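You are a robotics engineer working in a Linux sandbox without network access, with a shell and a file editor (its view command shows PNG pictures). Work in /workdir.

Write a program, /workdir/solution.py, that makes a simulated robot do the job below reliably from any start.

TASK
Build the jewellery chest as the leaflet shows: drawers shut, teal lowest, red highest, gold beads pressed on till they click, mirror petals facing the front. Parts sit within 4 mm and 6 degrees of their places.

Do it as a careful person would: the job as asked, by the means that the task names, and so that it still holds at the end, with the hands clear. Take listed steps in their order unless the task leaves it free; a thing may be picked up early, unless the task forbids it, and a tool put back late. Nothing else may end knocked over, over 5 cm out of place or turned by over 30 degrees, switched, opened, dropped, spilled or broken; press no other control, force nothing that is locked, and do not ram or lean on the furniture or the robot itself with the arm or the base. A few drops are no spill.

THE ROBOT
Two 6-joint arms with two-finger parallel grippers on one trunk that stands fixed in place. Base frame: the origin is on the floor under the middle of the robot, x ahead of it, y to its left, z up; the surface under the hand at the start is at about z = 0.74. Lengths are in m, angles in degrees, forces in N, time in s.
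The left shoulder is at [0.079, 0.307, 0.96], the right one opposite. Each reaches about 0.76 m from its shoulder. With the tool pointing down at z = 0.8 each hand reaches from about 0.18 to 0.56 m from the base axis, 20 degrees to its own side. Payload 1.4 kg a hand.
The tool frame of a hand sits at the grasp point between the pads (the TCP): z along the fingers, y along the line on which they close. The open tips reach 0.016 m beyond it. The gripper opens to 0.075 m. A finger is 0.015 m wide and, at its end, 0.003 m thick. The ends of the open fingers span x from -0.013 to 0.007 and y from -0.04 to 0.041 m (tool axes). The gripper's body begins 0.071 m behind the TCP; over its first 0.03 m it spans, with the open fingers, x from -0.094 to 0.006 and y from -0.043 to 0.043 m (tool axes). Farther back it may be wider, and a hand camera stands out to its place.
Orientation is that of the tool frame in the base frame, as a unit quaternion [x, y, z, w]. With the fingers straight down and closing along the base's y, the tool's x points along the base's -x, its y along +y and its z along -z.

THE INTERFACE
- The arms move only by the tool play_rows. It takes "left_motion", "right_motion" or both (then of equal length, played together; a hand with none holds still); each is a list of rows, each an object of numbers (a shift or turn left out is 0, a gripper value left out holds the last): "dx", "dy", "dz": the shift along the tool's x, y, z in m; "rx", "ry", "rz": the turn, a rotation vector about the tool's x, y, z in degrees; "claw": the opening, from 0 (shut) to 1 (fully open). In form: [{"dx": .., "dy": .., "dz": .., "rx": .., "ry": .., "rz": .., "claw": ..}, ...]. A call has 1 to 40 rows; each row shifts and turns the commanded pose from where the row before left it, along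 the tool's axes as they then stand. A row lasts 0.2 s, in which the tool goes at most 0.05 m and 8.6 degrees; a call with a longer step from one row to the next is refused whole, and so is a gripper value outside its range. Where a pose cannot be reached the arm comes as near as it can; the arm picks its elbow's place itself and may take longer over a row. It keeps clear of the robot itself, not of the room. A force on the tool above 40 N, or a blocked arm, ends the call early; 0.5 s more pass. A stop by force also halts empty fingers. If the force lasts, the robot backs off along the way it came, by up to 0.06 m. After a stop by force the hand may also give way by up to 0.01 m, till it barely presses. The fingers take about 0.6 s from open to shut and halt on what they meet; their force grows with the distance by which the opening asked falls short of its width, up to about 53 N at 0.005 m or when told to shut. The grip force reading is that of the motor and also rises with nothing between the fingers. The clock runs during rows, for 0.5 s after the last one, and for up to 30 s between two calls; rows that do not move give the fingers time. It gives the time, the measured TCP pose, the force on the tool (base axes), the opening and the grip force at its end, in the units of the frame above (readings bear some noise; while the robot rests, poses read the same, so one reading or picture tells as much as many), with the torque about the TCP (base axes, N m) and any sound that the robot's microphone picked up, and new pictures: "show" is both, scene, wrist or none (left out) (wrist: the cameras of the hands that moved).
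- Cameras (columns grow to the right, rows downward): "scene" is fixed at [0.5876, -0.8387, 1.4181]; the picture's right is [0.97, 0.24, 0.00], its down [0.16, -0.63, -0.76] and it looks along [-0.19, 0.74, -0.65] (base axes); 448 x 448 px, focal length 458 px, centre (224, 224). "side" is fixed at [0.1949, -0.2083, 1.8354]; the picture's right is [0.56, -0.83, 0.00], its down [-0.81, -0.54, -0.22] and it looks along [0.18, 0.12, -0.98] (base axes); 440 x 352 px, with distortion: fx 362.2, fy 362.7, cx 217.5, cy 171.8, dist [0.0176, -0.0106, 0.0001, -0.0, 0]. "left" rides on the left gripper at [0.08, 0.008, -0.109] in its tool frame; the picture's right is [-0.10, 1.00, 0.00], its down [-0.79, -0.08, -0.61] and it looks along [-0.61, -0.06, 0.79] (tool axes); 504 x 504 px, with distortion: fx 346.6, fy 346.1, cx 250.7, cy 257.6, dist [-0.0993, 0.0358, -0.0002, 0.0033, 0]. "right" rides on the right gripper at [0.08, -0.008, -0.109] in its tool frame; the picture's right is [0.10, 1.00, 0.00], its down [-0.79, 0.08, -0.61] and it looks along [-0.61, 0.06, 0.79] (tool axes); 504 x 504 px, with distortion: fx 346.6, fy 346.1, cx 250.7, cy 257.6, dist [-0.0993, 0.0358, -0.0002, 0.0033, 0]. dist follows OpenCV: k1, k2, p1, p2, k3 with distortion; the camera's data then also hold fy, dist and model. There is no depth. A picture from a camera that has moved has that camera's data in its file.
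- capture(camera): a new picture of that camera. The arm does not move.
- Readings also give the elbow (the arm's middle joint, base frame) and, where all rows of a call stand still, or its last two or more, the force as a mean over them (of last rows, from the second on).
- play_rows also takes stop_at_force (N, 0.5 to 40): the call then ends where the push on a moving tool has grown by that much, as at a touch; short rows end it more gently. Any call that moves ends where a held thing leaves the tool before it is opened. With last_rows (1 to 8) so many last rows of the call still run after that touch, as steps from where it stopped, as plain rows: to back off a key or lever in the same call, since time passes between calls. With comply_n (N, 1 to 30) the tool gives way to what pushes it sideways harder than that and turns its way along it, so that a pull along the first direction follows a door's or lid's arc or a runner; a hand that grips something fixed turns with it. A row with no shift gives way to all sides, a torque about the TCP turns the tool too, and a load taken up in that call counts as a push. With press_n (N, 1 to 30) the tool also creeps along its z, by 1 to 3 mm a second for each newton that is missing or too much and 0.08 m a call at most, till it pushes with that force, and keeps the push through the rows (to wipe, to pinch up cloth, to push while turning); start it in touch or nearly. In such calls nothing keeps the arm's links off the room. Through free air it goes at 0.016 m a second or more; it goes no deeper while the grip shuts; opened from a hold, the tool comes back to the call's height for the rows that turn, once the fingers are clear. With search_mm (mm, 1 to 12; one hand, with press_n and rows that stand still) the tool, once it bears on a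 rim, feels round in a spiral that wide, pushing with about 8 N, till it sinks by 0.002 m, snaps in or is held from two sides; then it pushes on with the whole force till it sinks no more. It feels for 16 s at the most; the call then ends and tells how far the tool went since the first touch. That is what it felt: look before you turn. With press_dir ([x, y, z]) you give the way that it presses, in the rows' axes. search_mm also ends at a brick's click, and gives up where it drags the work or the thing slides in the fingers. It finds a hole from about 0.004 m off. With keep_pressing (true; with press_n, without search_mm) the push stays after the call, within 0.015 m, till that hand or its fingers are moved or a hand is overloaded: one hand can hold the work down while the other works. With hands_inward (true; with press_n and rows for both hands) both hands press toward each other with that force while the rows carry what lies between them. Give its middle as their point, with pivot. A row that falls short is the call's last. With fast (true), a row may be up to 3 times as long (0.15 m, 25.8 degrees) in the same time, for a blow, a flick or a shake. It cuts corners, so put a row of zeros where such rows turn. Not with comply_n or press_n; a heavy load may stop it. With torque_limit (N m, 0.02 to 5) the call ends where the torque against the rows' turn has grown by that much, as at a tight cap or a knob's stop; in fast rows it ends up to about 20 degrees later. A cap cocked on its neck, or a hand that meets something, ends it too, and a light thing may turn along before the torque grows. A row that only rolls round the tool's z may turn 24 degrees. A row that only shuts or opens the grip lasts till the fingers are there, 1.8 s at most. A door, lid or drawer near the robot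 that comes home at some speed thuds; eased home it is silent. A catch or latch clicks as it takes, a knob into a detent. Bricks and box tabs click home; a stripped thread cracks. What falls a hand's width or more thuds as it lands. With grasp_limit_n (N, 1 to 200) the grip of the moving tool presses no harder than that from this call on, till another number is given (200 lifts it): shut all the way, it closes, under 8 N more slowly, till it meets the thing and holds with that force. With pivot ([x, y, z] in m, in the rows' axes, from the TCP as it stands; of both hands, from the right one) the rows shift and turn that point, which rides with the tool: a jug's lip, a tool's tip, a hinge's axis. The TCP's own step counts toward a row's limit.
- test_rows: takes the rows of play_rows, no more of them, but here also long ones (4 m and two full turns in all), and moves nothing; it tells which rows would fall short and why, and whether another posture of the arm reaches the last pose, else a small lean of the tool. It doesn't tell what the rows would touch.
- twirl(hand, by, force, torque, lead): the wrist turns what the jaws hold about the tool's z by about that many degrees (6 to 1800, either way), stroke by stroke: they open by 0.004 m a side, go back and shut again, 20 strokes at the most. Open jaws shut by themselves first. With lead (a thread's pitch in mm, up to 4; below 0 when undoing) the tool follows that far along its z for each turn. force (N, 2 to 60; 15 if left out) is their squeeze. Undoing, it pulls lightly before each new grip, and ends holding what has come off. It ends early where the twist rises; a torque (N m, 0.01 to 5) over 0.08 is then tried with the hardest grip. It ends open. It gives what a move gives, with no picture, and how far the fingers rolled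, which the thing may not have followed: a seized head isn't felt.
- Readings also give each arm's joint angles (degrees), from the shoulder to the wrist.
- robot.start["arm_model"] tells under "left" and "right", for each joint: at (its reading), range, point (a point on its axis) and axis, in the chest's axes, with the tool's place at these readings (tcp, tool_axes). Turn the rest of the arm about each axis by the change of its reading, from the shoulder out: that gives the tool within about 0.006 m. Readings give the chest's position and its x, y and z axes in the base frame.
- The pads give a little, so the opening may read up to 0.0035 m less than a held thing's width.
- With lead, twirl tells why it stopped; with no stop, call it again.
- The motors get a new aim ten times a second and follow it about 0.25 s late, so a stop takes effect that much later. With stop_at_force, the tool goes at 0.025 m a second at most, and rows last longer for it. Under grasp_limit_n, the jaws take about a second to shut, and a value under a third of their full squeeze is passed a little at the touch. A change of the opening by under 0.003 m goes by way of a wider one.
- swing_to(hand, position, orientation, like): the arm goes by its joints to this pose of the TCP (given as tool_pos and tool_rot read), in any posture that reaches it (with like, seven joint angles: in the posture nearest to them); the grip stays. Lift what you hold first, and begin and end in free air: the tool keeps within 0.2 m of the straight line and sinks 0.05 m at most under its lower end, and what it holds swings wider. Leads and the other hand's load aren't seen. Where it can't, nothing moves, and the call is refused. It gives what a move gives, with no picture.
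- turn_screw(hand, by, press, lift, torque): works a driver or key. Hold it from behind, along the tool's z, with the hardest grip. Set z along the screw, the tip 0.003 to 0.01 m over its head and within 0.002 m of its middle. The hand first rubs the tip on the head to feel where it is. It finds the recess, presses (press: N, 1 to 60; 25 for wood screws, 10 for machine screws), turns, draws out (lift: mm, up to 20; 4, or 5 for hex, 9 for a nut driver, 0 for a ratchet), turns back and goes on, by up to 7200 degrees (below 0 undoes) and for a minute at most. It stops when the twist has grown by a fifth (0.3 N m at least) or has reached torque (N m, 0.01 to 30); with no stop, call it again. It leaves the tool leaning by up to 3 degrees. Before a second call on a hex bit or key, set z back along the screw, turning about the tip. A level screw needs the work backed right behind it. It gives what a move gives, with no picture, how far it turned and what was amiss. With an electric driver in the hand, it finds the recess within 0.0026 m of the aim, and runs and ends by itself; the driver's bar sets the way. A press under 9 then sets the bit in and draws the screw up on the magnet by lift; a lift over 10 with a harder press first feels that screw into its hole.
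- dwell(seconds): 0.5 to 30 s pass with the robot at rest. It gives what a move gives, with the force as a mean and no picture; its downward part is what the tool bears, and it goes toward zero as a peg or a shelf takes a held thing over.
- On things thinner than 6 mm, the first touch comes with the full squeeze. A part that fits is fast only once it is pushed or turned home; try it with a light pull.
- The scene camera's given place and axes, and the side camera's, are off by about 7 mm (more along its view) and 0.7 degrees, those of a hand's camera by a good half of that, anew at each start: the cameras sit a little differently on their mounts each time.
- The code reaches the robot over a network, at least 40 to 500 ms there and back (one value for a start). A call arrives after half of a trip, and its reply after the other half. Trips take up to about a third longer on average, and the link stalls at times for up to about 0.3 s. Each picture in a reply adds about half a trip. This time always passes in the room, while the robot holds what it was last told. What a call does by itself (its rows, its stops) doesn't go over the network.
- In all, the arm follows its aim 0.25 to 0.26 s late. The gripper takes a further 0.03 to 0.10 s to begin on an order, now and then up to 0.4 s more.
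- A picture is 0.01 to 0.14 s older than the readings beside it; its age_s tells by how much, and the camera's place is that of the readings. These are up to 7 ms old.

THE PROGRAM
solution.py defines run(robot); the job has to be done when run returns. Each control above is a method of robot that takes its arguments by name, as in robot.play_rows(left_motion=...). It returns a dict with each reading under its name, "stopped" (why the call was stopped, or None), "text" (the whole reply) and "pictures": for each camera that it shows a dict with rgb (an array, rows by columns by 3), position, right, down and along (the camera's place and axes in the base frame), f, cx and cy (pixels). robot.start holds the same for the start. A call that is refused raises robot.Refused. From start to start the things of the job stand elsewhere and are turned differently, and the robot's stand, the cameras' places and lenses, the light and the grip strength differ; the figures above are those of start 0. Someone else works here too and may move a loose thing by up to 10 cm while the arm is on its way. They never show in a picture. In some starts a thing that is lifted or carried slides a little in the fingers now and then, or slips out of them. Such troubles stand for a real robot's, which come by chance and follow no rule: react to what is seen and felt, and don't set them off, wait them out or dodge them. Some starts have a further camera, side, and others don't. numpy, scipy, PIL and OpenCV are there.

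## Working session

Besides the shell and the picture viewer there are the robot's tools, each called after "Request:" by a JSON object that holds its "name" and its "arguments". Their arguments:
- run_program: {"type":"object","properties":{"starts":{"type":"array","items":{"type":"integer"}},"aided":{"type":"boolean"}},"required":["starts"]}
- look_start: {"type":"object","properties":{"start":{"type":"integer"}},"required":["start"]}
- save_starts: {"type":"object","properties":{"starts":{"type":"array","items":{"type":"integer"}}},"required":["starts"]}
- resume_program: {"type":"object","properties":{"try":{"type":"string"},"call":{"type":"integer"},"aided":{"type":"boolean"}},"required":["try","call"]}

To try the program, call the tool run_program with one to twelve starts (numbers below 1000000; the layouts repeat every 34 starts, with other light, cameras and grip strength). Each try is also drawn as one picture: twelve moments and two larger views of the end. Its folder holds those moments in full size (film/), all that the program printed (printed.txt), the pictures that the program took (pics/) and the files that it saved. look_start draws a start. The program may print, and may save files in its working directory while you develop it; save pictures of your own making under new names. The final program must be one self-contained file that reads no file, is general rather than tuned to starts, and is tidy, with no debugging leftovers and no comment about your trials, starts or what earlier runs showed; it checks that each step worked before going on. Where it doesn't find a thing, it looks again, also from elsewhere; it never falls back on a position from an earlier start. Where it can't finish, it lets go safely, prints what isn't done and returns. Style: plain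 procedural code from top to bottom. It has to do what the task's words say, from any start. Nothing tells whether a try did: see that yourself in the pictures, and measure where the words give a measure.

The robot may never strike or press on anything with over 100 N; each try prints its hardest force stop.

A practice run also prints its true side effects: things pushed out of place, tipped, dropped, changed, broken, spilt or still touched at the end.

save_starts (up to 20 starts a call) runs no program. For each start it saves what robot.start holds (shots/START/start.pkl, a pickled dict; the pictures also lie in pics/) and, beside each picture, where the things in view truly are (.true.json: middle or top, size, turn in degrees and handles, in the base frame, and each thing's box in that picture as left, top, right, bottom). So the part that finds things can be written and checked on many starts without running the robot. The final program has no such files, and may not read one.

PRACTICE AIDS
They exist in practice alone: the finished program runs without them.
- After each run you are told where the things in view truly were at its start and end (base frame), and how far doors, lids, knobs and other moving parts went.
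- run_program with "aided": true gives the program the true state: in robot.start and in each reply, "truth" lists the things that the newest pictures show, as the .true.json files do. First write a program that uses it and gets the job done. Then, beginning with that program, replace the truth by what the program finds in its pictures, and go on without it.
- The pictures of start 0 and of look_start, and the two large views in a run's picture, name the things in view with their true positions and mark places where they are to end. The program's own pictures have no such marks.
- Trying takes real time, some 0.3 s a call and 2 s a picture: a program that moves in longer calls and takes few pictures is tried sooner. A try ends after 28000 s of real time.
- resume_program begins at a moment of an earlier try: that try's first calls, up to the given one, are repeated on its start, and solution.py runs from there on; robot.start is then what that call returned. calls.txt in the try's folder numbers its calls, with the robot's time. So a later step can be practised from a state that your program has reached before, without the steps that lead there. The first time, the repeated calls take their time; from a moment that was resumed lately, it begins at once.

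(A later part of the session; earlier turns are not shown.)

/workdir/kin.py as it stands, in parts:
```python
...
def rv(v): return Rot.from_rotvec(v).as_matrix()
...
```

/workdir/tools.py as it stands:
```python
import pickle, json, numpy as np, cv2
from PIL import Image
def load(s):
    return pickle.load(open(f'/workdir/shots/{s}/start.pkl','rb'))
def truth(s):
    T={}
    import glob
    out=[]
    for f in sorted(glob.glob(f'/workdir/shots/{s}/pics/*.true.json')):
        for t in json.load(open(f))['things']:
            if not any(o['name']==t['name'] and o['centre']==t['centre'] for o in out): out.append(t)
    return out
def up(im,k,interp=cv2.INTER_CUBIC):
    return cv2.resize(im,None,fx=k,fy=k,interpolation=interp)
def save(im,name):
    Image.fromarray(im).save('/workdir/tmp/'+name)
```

```bash
cd /workdir; ls runs/004_start0 . ; head -18 runs/004_start0/printed.txt | cut -c1-330; cat >> tools.py <<'E'
def logpics(run,name='log.pkl'):
    st,log=pickle.load(open(f'/workdir/runs/{run}/{name}','rb'))
    return st,log
def grid(ims,cols,labels=None):
    ims=[np.ascontiguousarray(i) for i in ims]
    h=max(i.shape[0] for i in ims); w=max(i.shape[1] for i in ims)
    out=np.zeros((h*((len(ims)+cols-1)//cols),w*cols,3),np.uint8)
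    for k,i in enumerate(ims):
        i=i.copy()
        if labels is not None: cv2.putText(i,str(labels[k]),(5,20),0,0.6,(255,0,0),2)
        out[k//cols*h:k//cols*h+i.shape[0],k%cols*w:k%cols*w+i.shape[1]]=i
    return out
E
python3 -c "
from tools import *
st,log=logpics('004_start0')
ims=[l[3]['pictures'][l[0]]['rgb'][:420] for l in log]
save(grid(ims[:12],4,range(12)),'a.png')
save(grid(ims[12:22],4,range(12,22)),'b.png')
save(grid(ims[23:],3,range(23,40)),'c.png')
"
```

```text
.:
__pycache__
kin.py
pics
runs
shots
solution.py
start0
tmp
tools.py
xlib.py

runs/004_start0:
calls.txt
film
film.png
log.pkl
pics
printed.txt
solution.py
0  right t 2.2 cmd [ 0.56 -0.15  0.88] err [-41.  -19.6  20.7] [ 1.8 -5.4  0.2] F [-5.5, -2.5, -2.2] gap 0.0753 q [14.4, 60.1, 0.0, 31.6, 82.6, 89.6, 14.3] None ['right hand out of reach, approached as far as the arm can: row 8 (row 8: joint 4 at its end (1 is at the shoulder); short by 0.011 m and 0.0 degrees)']
1  right t 3.2 cmd [ 0.54 -0.15  0.82] err [-2.8 -5.9 30.9] [ 1.7 -5.7 -0.1] F [-4.6, -0.5, -1.3] gap 0.0753 q [15.4, 68.9, 0.0, 25.9, 79.2, 90.0, 15.6] None ['right hand out of reach, approached as far as the arm can: row 2 (row 2: joint 4 at its end (1 is at the shoulder); short by 0.009 m and 1.0 degrees)']
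2  right t 4.6 cmd [ 0.5  -0.15  0.81] err [-42.6 -12.    0.1] [-2.9  9.8  0. ] F [5.7, 1.9, -0.5] gap 0.0753 q [17.3, 63.1, 0.0, 49.9, 77.2, 89.8, 17.3] None []
3  right t 6.2 cmd [ 0.46 -0.15  0.8 ] err [-39.  -10.3  10.5] [-2.2  8.6 -0. ] F [2.9, 0.7, 0.0] gap 0.0753 q [21.5, 33.8, 0.0, 99.5, 36.8, 96.1, 20.7] None []
4  right t 7.8 cmd [ 0.45 -0.15  0.85] err [-31.2  -8.5  13.5] [-2.5  7.5 -0.1] F [-1.4, 0.3, -0.3] gap 0.0753 q [19.3, 46.5, 0.0, 67.8, 73.6, 89.8, 19.4] None []
5  right t 11.2 cmd [ 0.5  -0.17  0.81] err [-38.3 -11.7   7.8] [-2.5  8.3 -0.4] F [0.2, -0.7, -0.2] gap 0.0753 q [21.3, 53.5, 0.0, 65.1, 70.0, 89.3, -58.3] None []
6  right t 12.8 cmd [ 0.53 -0.1   0.83] err [-35.3 -10.2   3.3] [-2.5  7.9  0.2] F [-1.3, -1.0, -0.7] gap 0.0753 q [21.8, 55.3, 0.0, 55.7, 66.3, 72.4, -56.7] None []
7  right t 14.2 cmd [ 0.53 -0.07  0.87] err [-32.   -8.3  -6. ] [-2.8  8.6 -0.1] F [1.4, 0.2, 0.9] gap 0.0753 q [22.2, 52.4, 0.0, 55.2, 64.2, 64.4, -53.8] None []
8  right t 15.3 cmd [ 0.53 -0.07  0.93] err [  1.2   5.5 -20.2] [ 4.4  0.8 -0.1] F [-3.6, -0.4, -1.8] gap 0.0753 q [23.7, 64.2, 0.0, 21.9, 81.1, 69.2, -53.6] None ['right hand out of reach, approached as far as the arm can: row 2 (row 2: joint 4 at its end (1 is at the shoulder); short by 0.004 m and 1.0 degrees)']
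9  right t 16.3 cmd [0.53 0.01 0.93] err [  4.1 -71.6 -22.7] [24.3 -3.4 -0.1] F [-4.5, -1.8, -1.9] gap 0.0753 q [23.9, 63.8, 0.0, 23.4, 79.3, 69.4, -53.5] None ['right hand out of reach, approached as far as the arm can: row 1 (row 1: joint 4 at its end (1 is at the shoulder); short by 0.019 m and 6.0 degrees)']
10  right t 17.1 cmd [0.53 0.07 0.93] err [   9.8 -125.4  -19.8] [24.7 -5.2  0.4] F [-3.9, -1.7, -1.6] gap 0.0753 q [24.4, 64.5, 0.0, 21.5, 78.5, 69.9, -53.2] None ['right hand out of reach, approached as far as the arm can: row 1 (row 1: joint 4 at its end (1 is at the shoulder); short by 0.024 m and 4.0 degrees)']
11  right t 17.9 cmd [0.55 0.01 0.93] err [-15.  -64.2 -19.9] [ 17.7 -18.4  65.7] F [-1.7, -0.5, -2.2] gap 0.0753 q [25.0, 64.4, 0.0, 21.5, 78.7, 71.1, -49.3] None ['right hand out of reach, approached as far as the arm can: row 1 (row 1: joint 4 at its end (1 is at the shoulder); short by 0.005 m and 3.0 degrees)']
12  right t 21.0 cmd [0.47 0.01 0.9 ] err [-33.5 -16.5   2.1] [-4.   7.9 -0.1] F [0.4, 0.8, 0.2] gap 0.0753 q [38.2, 51.7, 0.0, 46.8, 72.5, 97.6, 27.1] None []
13  right t 22.4 cmd [0.4  0.02 0.88] err [-17.7 -16.5  10.3] [-1.8  2.5  0.1] F [-5.5, -4.0, -1.7] gap 0.0753 q [40.3, 57.3, 0.0, 40.6, 85.2, 89.8, 30.2] None ['right hand out of reach, approached as far as the arm can: row 3 (row 3: joint 4 at its end (1 is at the shoulder); short by 0.011 m and 4.0 degrees)']
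14  right t 25.4 cmd [ 0.39 -0.02  0.87] err [-9.8 -6.8 -1.8] [-2.1  2.3 -0.2] F [1.4, 1.4, -0.7] gap 0.0753 q [44.0, 48.6, 0.0, 61.6, 72.9, 89.9, -35.8] None []
15  right t 27.0 cmd [ 0.39 -0.06  0.81] err [-11.3  -5.2   0. ] [-2.1  2.2 -0. ] F [1.7, 1.8, -0.6] gap 0.0753 q [35.0, 32.5, 0.0, 101.9, 34.2, 76.5, -43.2] None []
16  right t 30.4 cmd [ 0.39 -0.1   0.9 ] err [-9.5 -1.8  1.2] [-1.3  1.8  0.6] F [-4.5, -2.2, -1.7] gap 0.0753 q [28.7, 35.8, 0.0, 75.8, 70.7, 90.3, 28.2] None []
17  right t 33.0 cmd [ 0.42  -0.315  0.83 ] err [-10.5  -5.3   8.9] [-1.5  2.1 -0.1] F [-2.6, 1.1, -0.3] gap 0.0753 q [-2.3, 34.8, 0.0, 92.1, 55.2, 91.6, -2.2] None []
```

View /workdir/tmp/a.png

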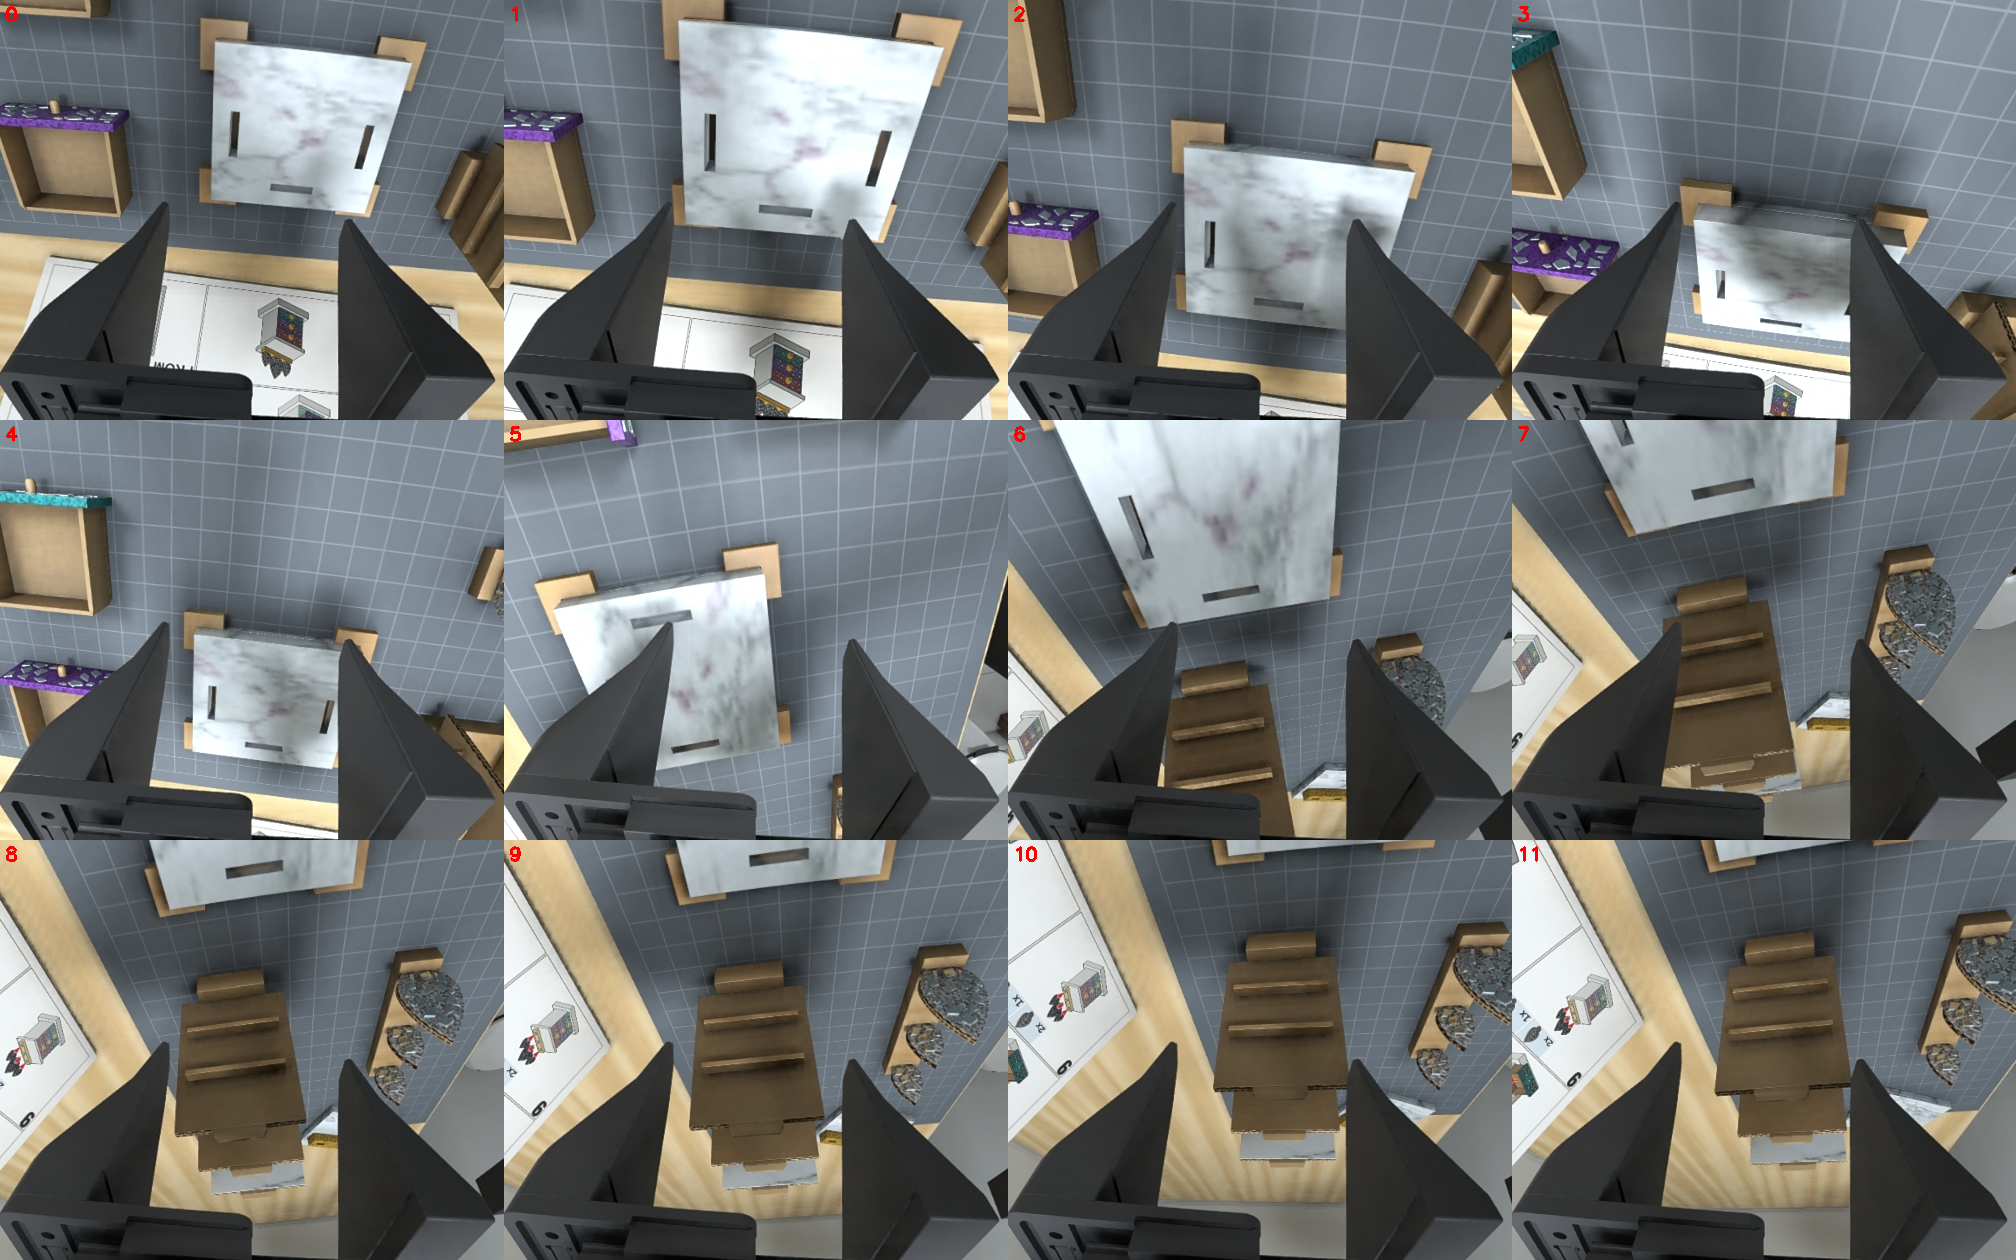

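View /workdir/runs/005_start1/pics/000_side.png

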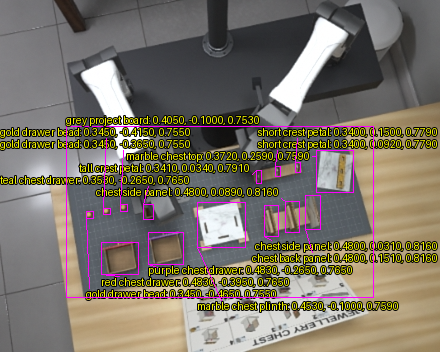

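View /workdir/tmp/b.png

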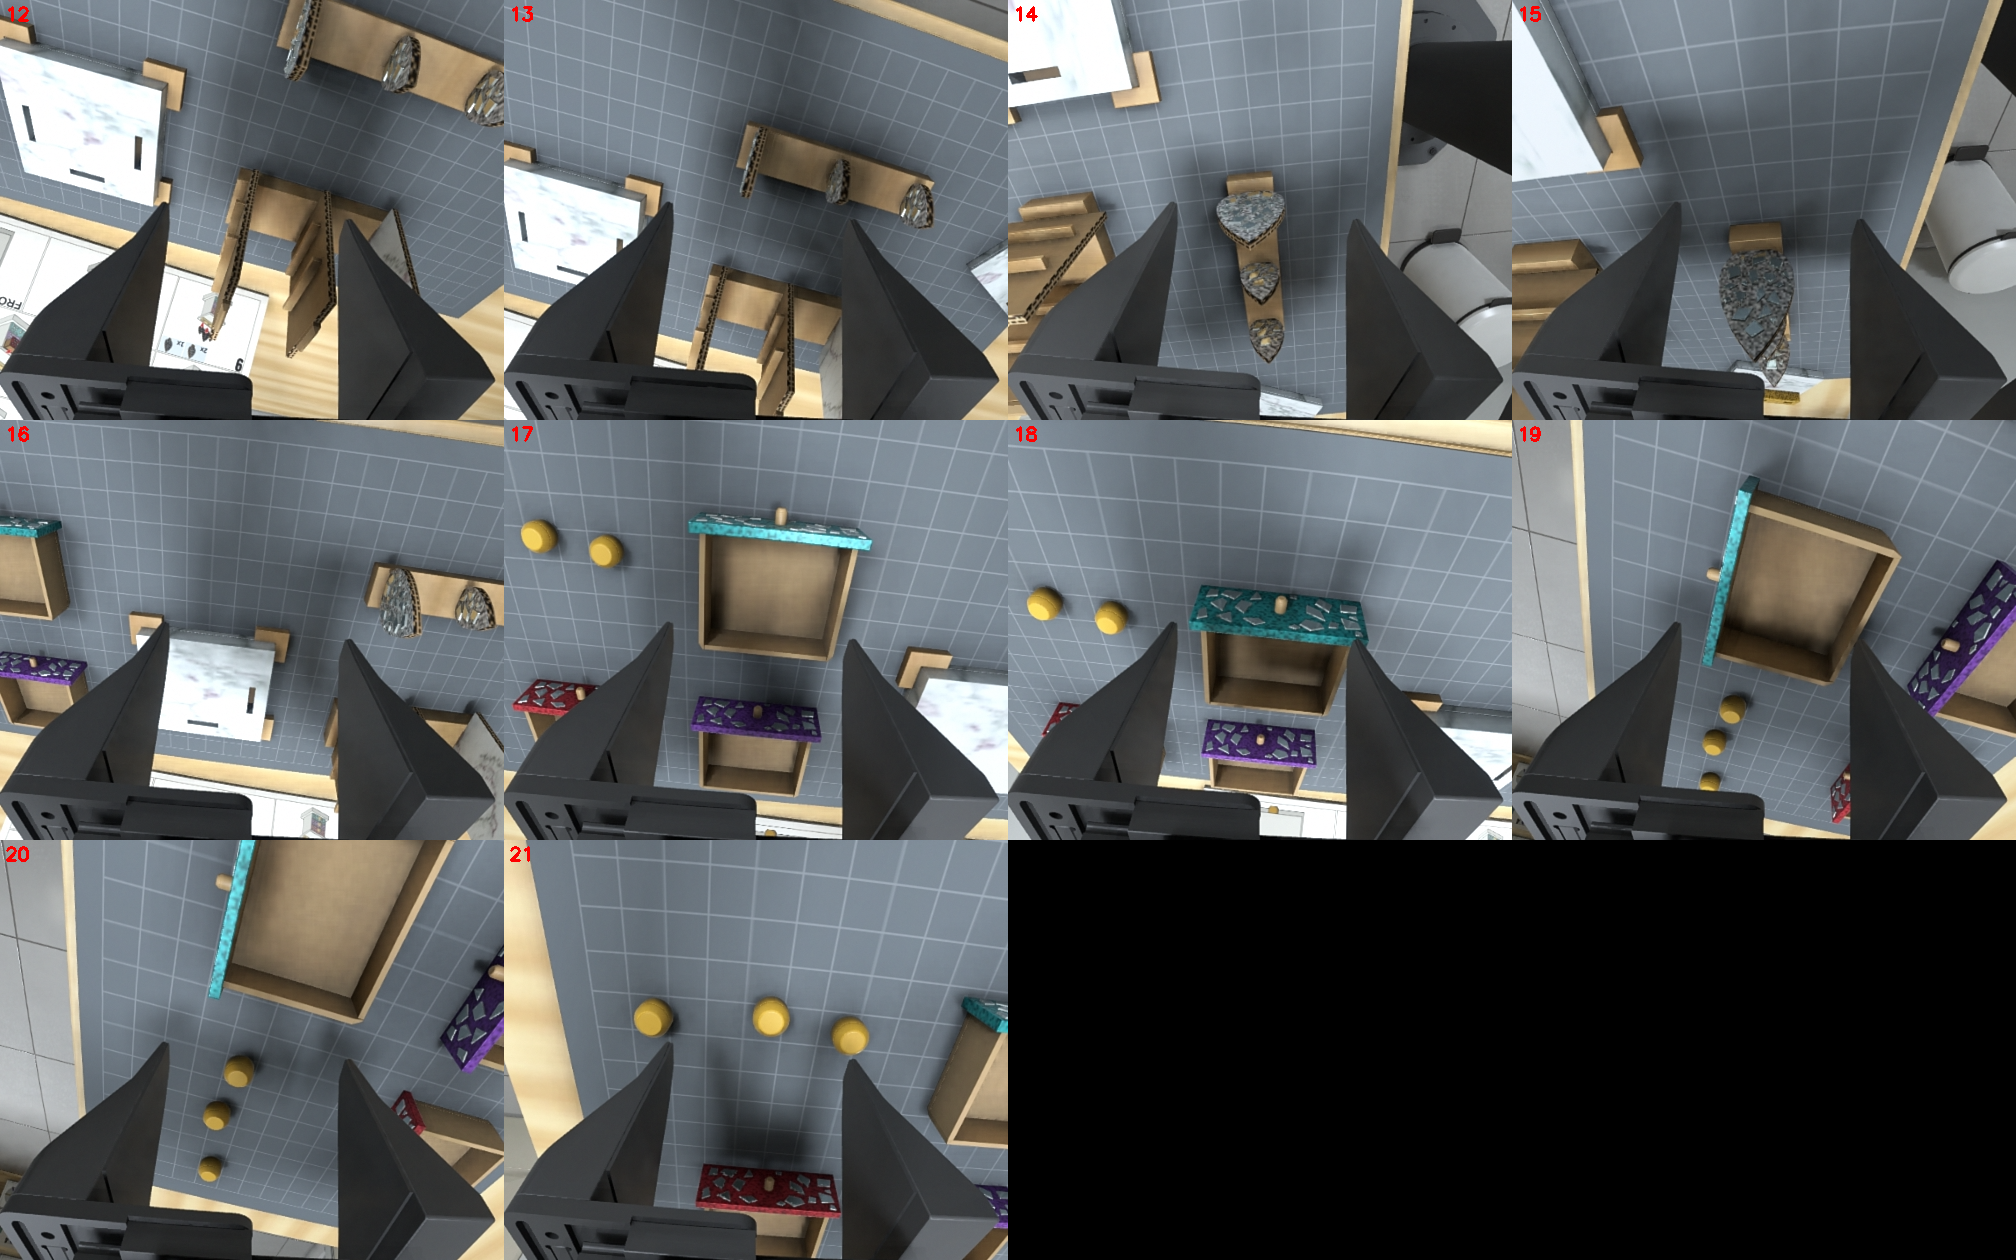

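View /workdir/tmp/c.png

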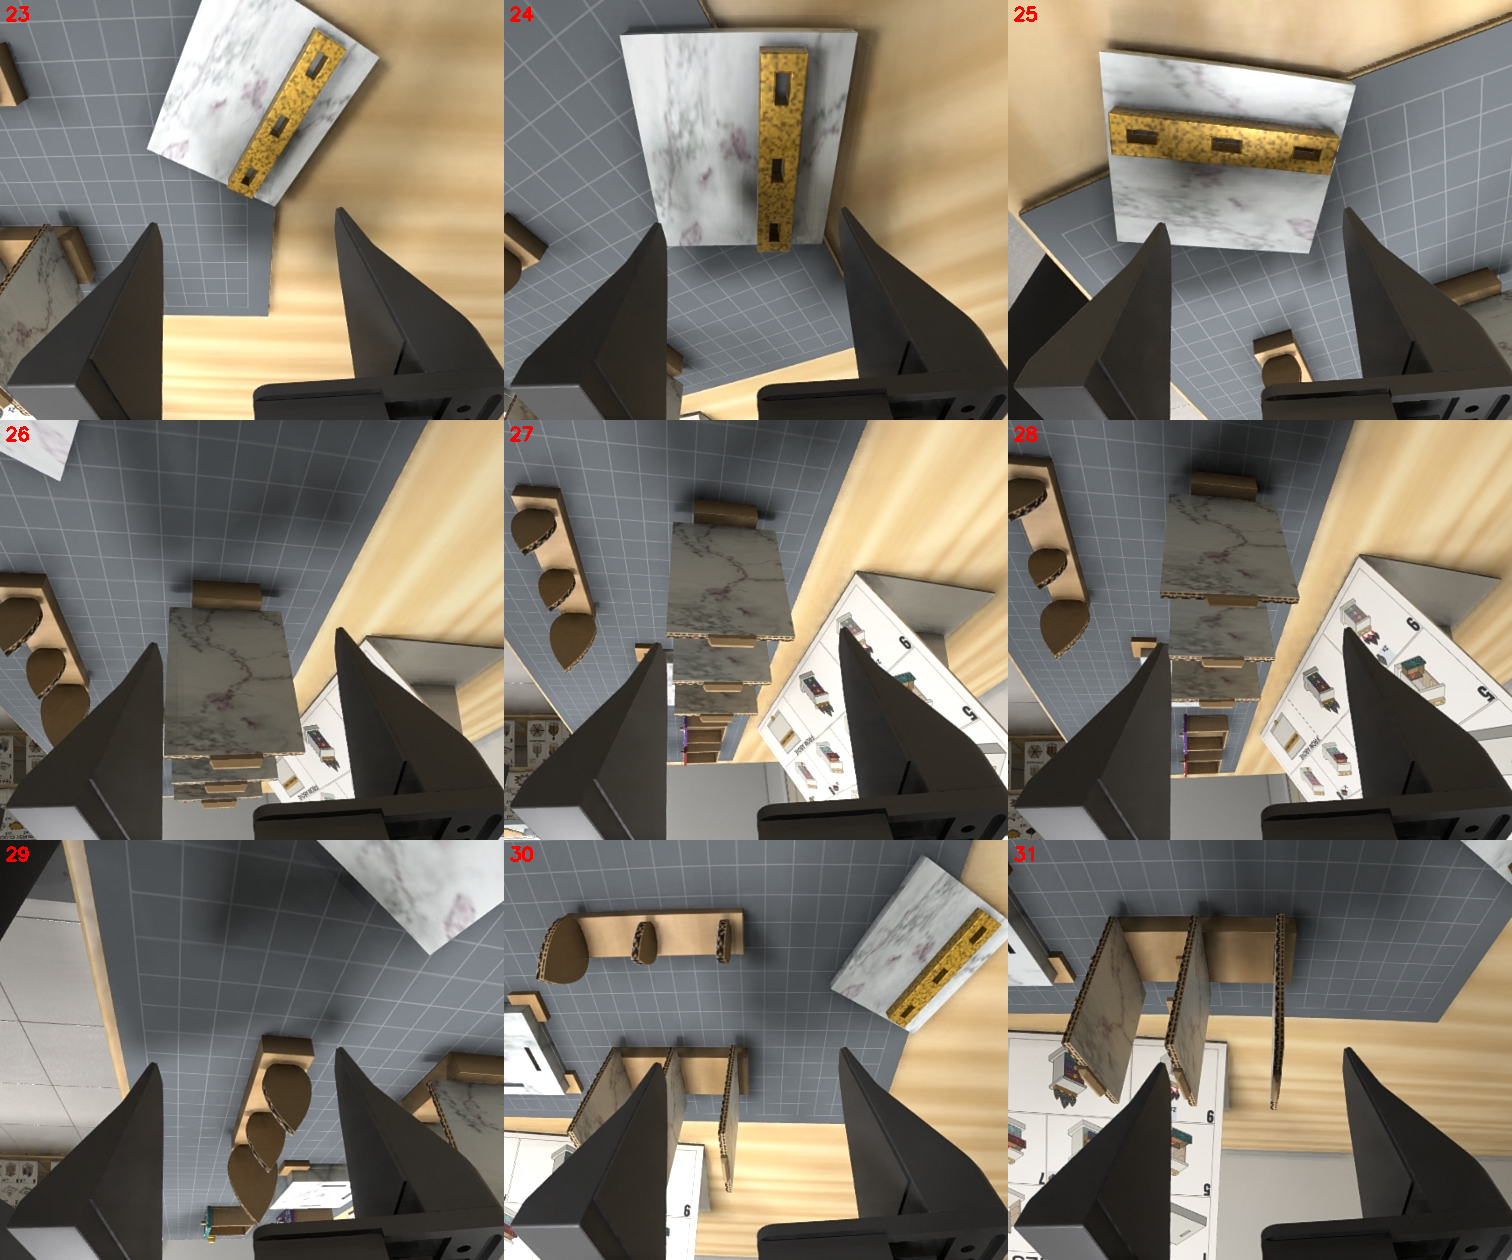

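```bash
cd /workdir; cat > tmp/reach.py <<'E'
import sys; sys.path.insert(0,'/workdir')
from tools import *; from kin import *
d=load(0); A={h:Arm(d,h) for h in('left','right')}
for h in A:
    a=A[h]; print(h,a.fk(np.array([0,0,90,0,90,0.]),True)[3].round(4),a.fk(np.array([0,0,90,0,90,0.]))[0].round(4),a.fk(np.array([0,0,90,0,90,0.]))[1].round(3))
a=A['right']
p0=np.array(d['right_tool_pos'])
for i in (7,8,9): print(i,a.ik(p0+(np.array([.56,-.15,.88])-p0)*i/10,ori(),lim=False))
def ok(h,p,R):
    a=A[h]; q,e=a.ik(np.array(p),R,[20,40,70,50,90,0],lim=False)
    if e>1e-4: return False
    q[5]=(q[5]+180)%360-180
    return np.all(q>a.rng[:,0]+4) and np.all(q<a.rng[:,1]-4) and q[2]>12
def rng(h,p,yaw):
    f=[t for t in range(-60,91,5) if ok(h,p,ori(yaw,t))]
    return f'{f[0]:3d}..{f[-1]:2d}' if f else '   -   '
for px,py in [(.453,-.15),(.503,-.15),(.553,-.15),(.453,-.1),(.503,-.05),(.553,-.05),(.503,0),(.553,0),(.503,.05),(.553,.1)]:
    print('plinth',px,py)
    for n,p,yaws in [('sideA',(px+.027,py+.131,.885),[0]),('back',(px+.027,py+.251,.885),[0]),('slotR',(px,py-.043,.885),[0]),('slotB',(px+.038,py,.885),[90,-90]),('bar',(px+.02,py-.03,.945),[90,-90]),('petal',(px-.112,py+.134,.82),[0]),('petal3',(px-.112,py+.25,.82),[0])]:
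        print('  ',n.ljust(7),' | '.join(f'{h[0]} {y:3d}: {rng(h,p,y)}' for h in A for y in yaws))
E
python3 tmp/reach.py
```

```text
left [[0.0599 0.3    0.9192]
 [0.0798 0.3    0.9601]
 [0.0799 0.3    1.2241]
 [0.3249 0.3001 1.2841]
 [0.3989 0.3001 1.3236]
 [0.4342 0.3002 1.2841]] [0.5652 0.3002 1.2401] [[ 0. -0.  1.]
 [-0.  1.  0.]
 [-1. -0.  0.]]
right [[ 0.0601 -0.3     0.9192]
 [ 0.0801 -0.3     0.9601]
 [ 0.0801 -0.3     1.2241]
 [ 0.3251 -0.2999  1.2841]
 [ 0.3991 -0.2999  1.3236]
 [ 0.4344 -0.2998  1.2842]] [ 0.5654 -0.2997  1.2402] [[ 0. -0.  1.]
 [-0.  1.  0.]
 [-1. -0.  0.]]
7 (array([14.40546564, 53.68547009, 43.06503959, 83.24979043, 89.99995204,
       14.43468132]), np.float64(8.979357356418189e-07))
8 (array([14.76156996, 70.94003134, 11.54633005, 96.8038052 , 89.98730012,
       14.82616001]), np.float64(0.0036797385949693963))
9 (array([15.07645452, 76.52629718,  3.36386365, 97.99758922, 89.9664575 ,
       15.21296514]), np.float64(0.02254300263669848))
plinth 0.453 -0.15
   sideA   l   0:  20..90 | r   0:  10..90
   back    l   0:   5..85 | r   0:  35..90
   slotR   l   0:  60..90 | r   0:  -5..80
   slotB   l  90:    -    | l -90:  50..90 | r  90: -10..80 | r -90: -60..20
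   bar     l  90:    -    | l -90:  55..90 | r  90:   0..75 | r -90: -60..10
   petal   l   0: -15..85 | r   0: -20..80
   petal3  l   0: -30..75 | r   0:   0..90
plinth 0.503 -0.15
   sideA   l   0:  30..90 | r   0:  25..90
   back    l   0:  15..90 | r   0:  45..90
   slotR   l   0:  65..90 | r   0:   0..85
   slotB   l  90:    -    | l -90:  65..90 | r  90:  15..80 | r -90: -55.. 0
   bar     l  90:    -    | l -90:  70..90 | r  90:  25..70 | r -90: -55..-10
   petal   l   0:  -5..85 | r   0: -10..80
   petal3  l   0: -20..75 | r   0:  10..90
plinth 0.553 -0.15
   sideA   l   0:  40..90 | r   0:  35..90
   back    l   0:  25..90 | r   0:  55..90
   slotR   l   0:  75..90 | r   0:  10..85
   slotB   l  90:    -    | l -90:  85..90 | r  90:    -    | r -90:    -   
   bar     l  90:    -    | l -90:  85..90 | r  90:    -    | r -90:    -   
   petal   l   0:   5..85 | r   0:   0..85
   petal3  l   0: -10..80 | r   0:  20..90
plinth 0.453 -0.1
   sideA   l   0:  10..90 | r   0:  20..90
   back    l   0:   0..85 | r   0:  50..90
   slotR   l   0:  40..90 | r   0:  -5..85
   slotB   l  90:    -    | l -90:  40..90 | r  90:   0..85 | r -90: -60..10
   bar     l  90:    -    | l -90:  45..90 | r  90:   5..80 | r -90: -60.. 5
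   petal   l   0: -25..80 | r   0: -15..85
   petal3  l   0: -30..70 | r   0:  15..90
plinth 0.503 -0.05
   sideA   l   0:  15..90 | r   0:  40..90
   back    l   0:   5..85 | r   0:  75..90
   slotR   l   0:  40..90 | r   0:  10..90
   slotB   l  90:    -    | l -90:  45..90 | r  90:  30..90 | r -90: -45..-10
   bar     l  90:    -    | l -90:  55..90 | r  90:  30..90 | r -90: -50..-15
   petal   l   0: -20..80 | r   0:   5..90
   petal3  l   0: -25..70 | r   0:  45..90
plinth 0.553 -0.05
   sideA   l   0:  25..90 | r   0:  50..90
   back    l   0:  20..90 | r   0:    -   
   slotR   l   0:  50..90 | r   0:  20..90
   slotB   l  90:    -    | l -90:  65..90 | r  90:  60..90 | r -90: -50..-50
   bar     l  90:    -    | l -90:  70..90 | r  90:  60..85 | r -90: -60..-50
   petal   l   0: -10..80 | r   0:  20..90
   petal3  l   0: -15..70 | r   0:  55..90
plinth 0.503 0
   sideA   l   0:  10..90 | r   0:  55..90
   back    l   0:   5..85 | r   0:    -   
   slotR   l   0:  30..90 | r   0:  15..90
   slotB   l  90: -25..-25 | l -90:  40..90 | r  90:  40..90 | r -90: -25..-25
   bar     l  90:    -    | l -90:  45..90 | r  90:  35..90 | r -90: -35..-20
   petal   l   0: -20..75 | r   0:  20..90
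   petal3  l   0: -25..65 | r   0:  70..90
plinth 0.553 0
   sideA   l   0:  20..90 | r   0:  65..90
   back    l   0:  15..90 | r   0:    -   
   slotR   l   0:  40..90 | r   0:  25..90
   slotB   l  90:    -    | l -90:  65..90 | r  90:  60..90 | r -90:    -   
   bar     l  90:    -    | l -90:  65..90 | r  90:  60..90 | r -90: -50..-50
   petal   l   0: -10..75 | r   0:  30..90
   petal3  l   0: -15..70 | r   0:  75..90
plinth 0.503 0.05
   sideA   l   0:  10..85 | r   0:  70..90
   back    l   0:   5..85 | r   0:    -   
   slotR   l   0:  20..90 | r   0:  20..90
   slotB   l  90: -45..-10 | l -90:  30..90 | r  90:  45..90 | r -90:    -   
   bar     l  90: -25..-25 | l -90:  40..90 | r  90:  45..90 | r -90:    -   
   petal   l   0: -25..70 | r   0:  40..90
   petal3  l   0: -25..65 | r   0:    -   
plinth 0.553 0.1
   sideA   l   0:  15..90 | r   0:    -   
   back    l   0:  15..90 | r   0:    -   
   slotR   l   0:  25..90 | r   0:  40..90
   slotB   l  90: -50..-50 | l -90:  60..85 | r  90:  75..90 | r -90:    -   
   bar     l  90: -55..-50 | l -90:  60..90 | r  90:  70..90 | r -90:    -   
   petal   l   0: -15..70 | r   0:  70..90
   petal3  l   0: -15..70 | r   0:    -   
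```

```bash
cd /workdir; cat > vis0.py <<'E'
import numpy as np, cv2
from scipy import ndimage as ndi
from kin import *
ZB=0.748; G=0.02
def cam_of(pic):
    R=np.array([pic['right'],pic['down'],pic['along']],float).T
    K=np.array([[pic['f'],0,pic['cx']],[0,pic.get('fy',pic['f']),pic['cy']],[0,0,1.]])
    return np.array(pic['position'],float),Rot.from_matrix(R).as_matrix(),K,np.array(pic.get('dist',[0]*5),float)
def rays(uv,K,D):
    x=cv2.undistortPointsIter(np.asarray(uv,float).reshape(-1,1,2),K,D,None,None,(3,20,1e-9)).reshape(-1,2) if hasattr(cv2,'undistortPointsIter') else cv2.undistortPoints(np.asarray(uv,float).reshape(-1,1,2),K,D).reshape(-1,2)
    return np.c_[x,np.ones(len(x))]
def proj(P,c,R,K,D):
    Q=(np.asarray(P,float)-c)@R
    z=np.maximum(Q[...,2],1e-3); x=Q[...,0]/z;y=Q[...,1]/z; r2=np.minimum(x*x+y*y,2.0)
    s=1+D[0]*r2+D[1]*r2**2+D[4]*r2**3
    return np.stack([K[0,0]*(x*s+2*D[2]*x*y+D[3]*(r2+2*x*x))+K[0,2],K[1,1]*(y*s+D[2]*(r2+2*y*y)+2*D[3]*x*y)+K[1,2]],-1)
def ridges(rgb,sig=1.2):
    g=np.log(rgb.astype(np.float32).mean(2)+8)
    d=lambda a,b: ndi.gaussian_filter(g,sig,order=(b,a))
    gx,gy,xx,xy,yy=d(1,0),d(0,1),d(2,0),d(1,1),d(0,2)
    h=np.hypot((xx-yy)/2,xy); l1=(xx+yy)/2-h; l2=(xx+yy)/2+h
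    a=0.5*np.arctan2(2*xy,xx-yy)+np.pi/2
    nx,ny=np.cos(a),np.sin(a)
    t=-(gx*nx+gy*ny)/np.minimum(l1,-1e-6)
    m=(l1<-0.008)&(np.abs(l2)<-0.35*l1)&(np.abs(t*nx)<=.5)&(np.abs(t*ny)<=.5)
    m[:4]=m[-4:]=False; m[:,:4]=m[:,-4:]=False
    v,u=np.nonzero(m); n=np.c_[nx[m],ny[m]]; uv=np.c_[u,v]+t[m][:,None]*n
    sm=cv2.GaussianBlur(rgb.astype(np.float32),(0,0),1.0)+8
    def at(k): 
        q=(uv+k*n).astype(np.float32); return np.log(cv2.remap(sm,q[None,:,0],q[None,:,1],cv2.INTER_LINEAR,borderMode=cv2.BORDER_REPLICATE)[0])
    A,B,C=at(3.5),at(-3.5),at(0)
    con=(C-(A+B)/2).mean(1)
    ok=(np.abs(A-B).max(1)<0.09)&(con>0.025)&(con<0.45)&((A+B)[:,0]/2-(A+B)[:,2]/2<0.25)
    return uv[ok],n[ok]
def gridpose(pic,off=(0,0),prior=None,verbose=False):
    c,R,K,D=cam_of(pic)
    if prior is not None: c,R=prior
    uv,n=ridges(pic['rgb'])
    r=rays(uv,K,D); r2=rays(uv+np.c_[-n[:,1],n[:,0]],K,D)
    N=np.cross(r,r2); N/=np.linalg.norm(N,axis=1)[:,None]
    w=r@R.T; keep=w[:,2]<-0.3*np.linalg.norm(w,axis=1)
    uv,r,N=uv[keep],r[keep],N[keep]
    for s in (.15,.1,.07,.05,.04,.03,.03):
        W=N@R.T; ax=(np.abs(W[:,1])<np.abs(W[:,0])).astype(int)
        e=W[np.arange(len(W)),ax]; wt=1/(1+(e/s)**2)**2
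        Jm=np.cross(W,np.eye(3)[ax])
        R=rv(-np.linalg.solve(Jm.T@(Jm*wt[:,None])+.1*np.eye(3),Jm.T@(wt*e)))@R
    k=np.abs(e)<0.1; uv,r,ax=uv[k],r[k],1-ax[k]; I=np.arange(len(r))
    w=r@R.T; s=(w[:,:2]/-w[:,2:])[I,ax]
    hs=c[2]-ZB+np.arange(-.03,.03,.0005)
    Z=np.exp(2j*np.pi*hs[:,None]*s/G); Z=np.stack([Z[:,ax==0].sum(1),Z[:,ax==1].sum(1)],1)
    b=np.abs(Z).sum(1).argmax()
    xy=np.array(off)-np.angle(Z[b])*G/2/np.pi; xy+=G*np.round((c[:2]-xy)/G)
    c=np.r_[xy,ZB+hs[b]]
    for sc in (3,2,1.5,1,.7,.5,.5,.5):
        w=r@R.T; t=(ZB-c[2])/w[:,2]; P=c+t[:,None]*w
        o=np.array(off)[ax]; L=np.round((P[I,ax]-o)/G)*G+o
        d=np.zeros((len(r),3)); d[I,ax]=L-c[ax]; d[:,2]=ZB-c[2]
        ea=np.eye(3)[1-ax]; m=np.cross(d,ea); nm=np.linalg.norm((m@R)[:,:2],axis=1)/K[0,0]
        e=(m*w).sum(1)/nm
        Jm=np.c_[-np.cross(ea,w),np.cross(w,m)]/nm[:,None]
        wt=np.clip(1-(e/(3*sc))**2,0,1)**2
        H=Jm.T@(Jm*wt[:,None]); x=-np.linalg.solve(H,Jm.T@(wt*e))
        c=c+x[:3]; R=rv(x[3:])@R
    inl=np.abs(e)<1
    return c,R,dict(n=len(r),inl=inl.sum(),rms=np.sqrt((e[inl]**2).mean()),uv=uv,e=e,sd=np.sqrt(np.diag(np.linalg.inv(H))))
def rectify(pic,c,R,x0,x1,y0,y1,z=ZB,res=0.0005):
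    _,_,K,D=cam_of(pic)
    X,Y=np.meshgrid(np.arange(x1,x0,-res),np.arange(y1,y0,-res),indexing='ij')
    q=proj(np.stack([X,Y,0*X+z],-1),c,R,K,D).astype(np.float32)
    return cv2.remap(pic['rgb'],q[...,0],q[...,1],cv2.INTER_CUBIC)
E
python3 -c "
import cv2,scipy,numpy,time; print(cv2.__version__,scipy.__version__,numpy.__version__)
from tools import *; from vis0 import *
np.set_printoptions(suppress=True,precision=2,linewidth=200)
st,log=logpics('004_start0')
ims=[]
for i,l in enumerate(log):
    pic=l[3]['pictures'][l[0]]; c0,R0,K,D=cam_of(pic); t=time.time()
    c,R,inf=gridpose(pic,(0.01,0.0))
    print(i,(c-c0)*1000,np.degrees(Rot.from_matrix(R@R0.T).as_rotvec()),inf['n'],inf['inl'],round(inf['rms'],2),inf['sd'][:3]*1000,round(time.time()-t,2))
    if i in (0,16,22,30): ims.append(rectify(pic,c,R,.27,.64,-.6,.3,res=.001))
save(grid(ims,2),'a.png')
"
```

```text
4.12.0 1.16.1 2.3.5
0 [ 3.48  8.97 -3.65] [-3.41  4.65 -0.95] 3486 3323 0.23 [0.11 0.12 0.05] 0.23
1 [-0.37  7.74 -7.11] [-3.68  5.3  -0.98] 3176 2926 0.24 [0.09 0.1  0.05] 0.13
2 [-1.35 12.12 11.84] [-1.86 -2.05 -0.5 ] 4397 4097 0.27 [0.07 0.08 0.03] 0.1
3 [-10.88   7.98   4.94] [-2.67  1.3  -1.04] 4401 4248 0.27 [0.06 0.06 0.05] 0.1
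4 [-9.23 11.45  5.49] [-3.07  1.1  -0.25] 5831 5633 0.26 [0.08 0.08 0.04] 0.12
5 [11.18 -9.51  8.61] [-2.81  1.17 -0.53] 5436 5252 0.24 [0.06 0.05 0.04] 0.11
6 [8.53 7.14 7.52] [-3.07  1.81 -0.8 ] 3653 3467 0.19 [0.1  0.06 0.05] 0.09
7 [7.53 5.87 6.27] [-3.16  2.19 -0.94] 3805 3646 0.2 [0.11 0.07 0.06] 0.15
8 [-2.95  2.   -7.11] [-4.55  5.32 -1.07] 3388 3216 0.19 [0.15 0.11 0.08] 0.15
9 [-0.25  3.02 -6.6 ] [-4.05  4.21 -1.11] 3198 3050 0.2 [0.15 0.1  0.09] 0.14
10 [1.07 3.6  2.84] [-2.82  1.55 -1.26] 2920 2780 0.18 [0.16 0.12 0.12] 0.13
11 [1.75 4.36 2.39] [-2.84  1.41 -1.2 ] 2984 2842 0.17 [0.17 0.12 0.11] 0.12
12 [-11.68   7.74   1.89] [-3.55  0.6  -1.02] 4331 4275 0.22 [0.1  0.09 0.08] 0.18
13 [-9.95  9.06  1.9 ] [-3.79 -0.18 -0.73] 6001 5894 0.23 [0.09 0.08 0.05] 0.21
14 [  9.91 -10.94   7.27] [-3.73  0.02 -0.7 ] 4652 4474 0.22 [0.15 0.09 0.07] 0.18
15 [7.49 5.76 7.01] [-3.57  1.11 -0.88] 4336 4287 0.22 [0.06 0.04 0.05] 0.16
16 [-11.14  10.71   3.77] [-3.3   0.74 -0.42] 6277 6036 0.24 [0.09 0.09 0.05] 0.29
17 [-9.35 13.03  7.77] [-1.6   1.86 -0.48] 5320 5147 0.29 [0.06 0.07 0.03] 0.1
18 [ 7.9  11.98  6.37] [-1.29  2.2  -0.88] 4796 4730 0.26 [0.05 0.05 0.05] 0.18
19 [ 9.87 -8.34  2.24] [-1.2   2.56 -0.47] 4350 4209 0.29 [0.08 0.05 0.04] 0.13
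20 [-9.22 -7.36  3.25] [-0.62  2.66 -0.51] 4078 3875 0.2 [0.11 0.06 0.05] 0.12
21 [-7.3  -4.87  7.51] [-0.38  2.15 -0.54] 4612 4382 0.29 [0.06 0.08 0.04] 0.11
22 [ 1.66  6.33 18.73] [ 2.55  4.1  -0.08] 4948 2253 0.52 [0.17 0.29 0.17] 0.1
23 [-4.    3.85 -6.44] [-0.52 -4.91  5.65] 2850 2726 0.21 [0.12 0.13 0.16] 0.1
24 [-8.16  4.71 -6.28] [-0.84 -5.05  5.76] 3551 3385 0.21 [0.08 0.07 0.1 ] 0.11
25 [ 5.78 -5.67  4.19] [-1.8  -5.19  5.55] 3155 3078 0.19 [0.11 0.07 0.08] 0.1
26 [8.48 9.3  1.86] [-1.39 -3.32  5.08] 3684 3617 0.21 [0.11 0.07 0.08] 0.1
27 [ 6.64 -8.84  0.7 ] [-1.54 -3.18  5.35] 3189 3047 0.22 [0.17 0.1  0.13] 0.08
28 [13.94  5.76 16.57] [-3.08 -7.2   5.27] 2881 2679 0.23 [0.17 0.1  0.16] 0.08
29 [ -3.01   1.47 -19.97] [0.03 1.78 5.37] 3949 3846 0.19 [0.06 0.04 0.07] 0.1
30 [-5.67 -0.83 -5.95] [-2.02 -4.36  5.36] 4552 4446 0.23 [0.11 0.13 0.09] 0.13
31 [-2.28 -1.13 -1.98] [-3.99 -4.08  5.15] 3259 3235 0.21 [0.12 0.13 0.11] 0.21
```

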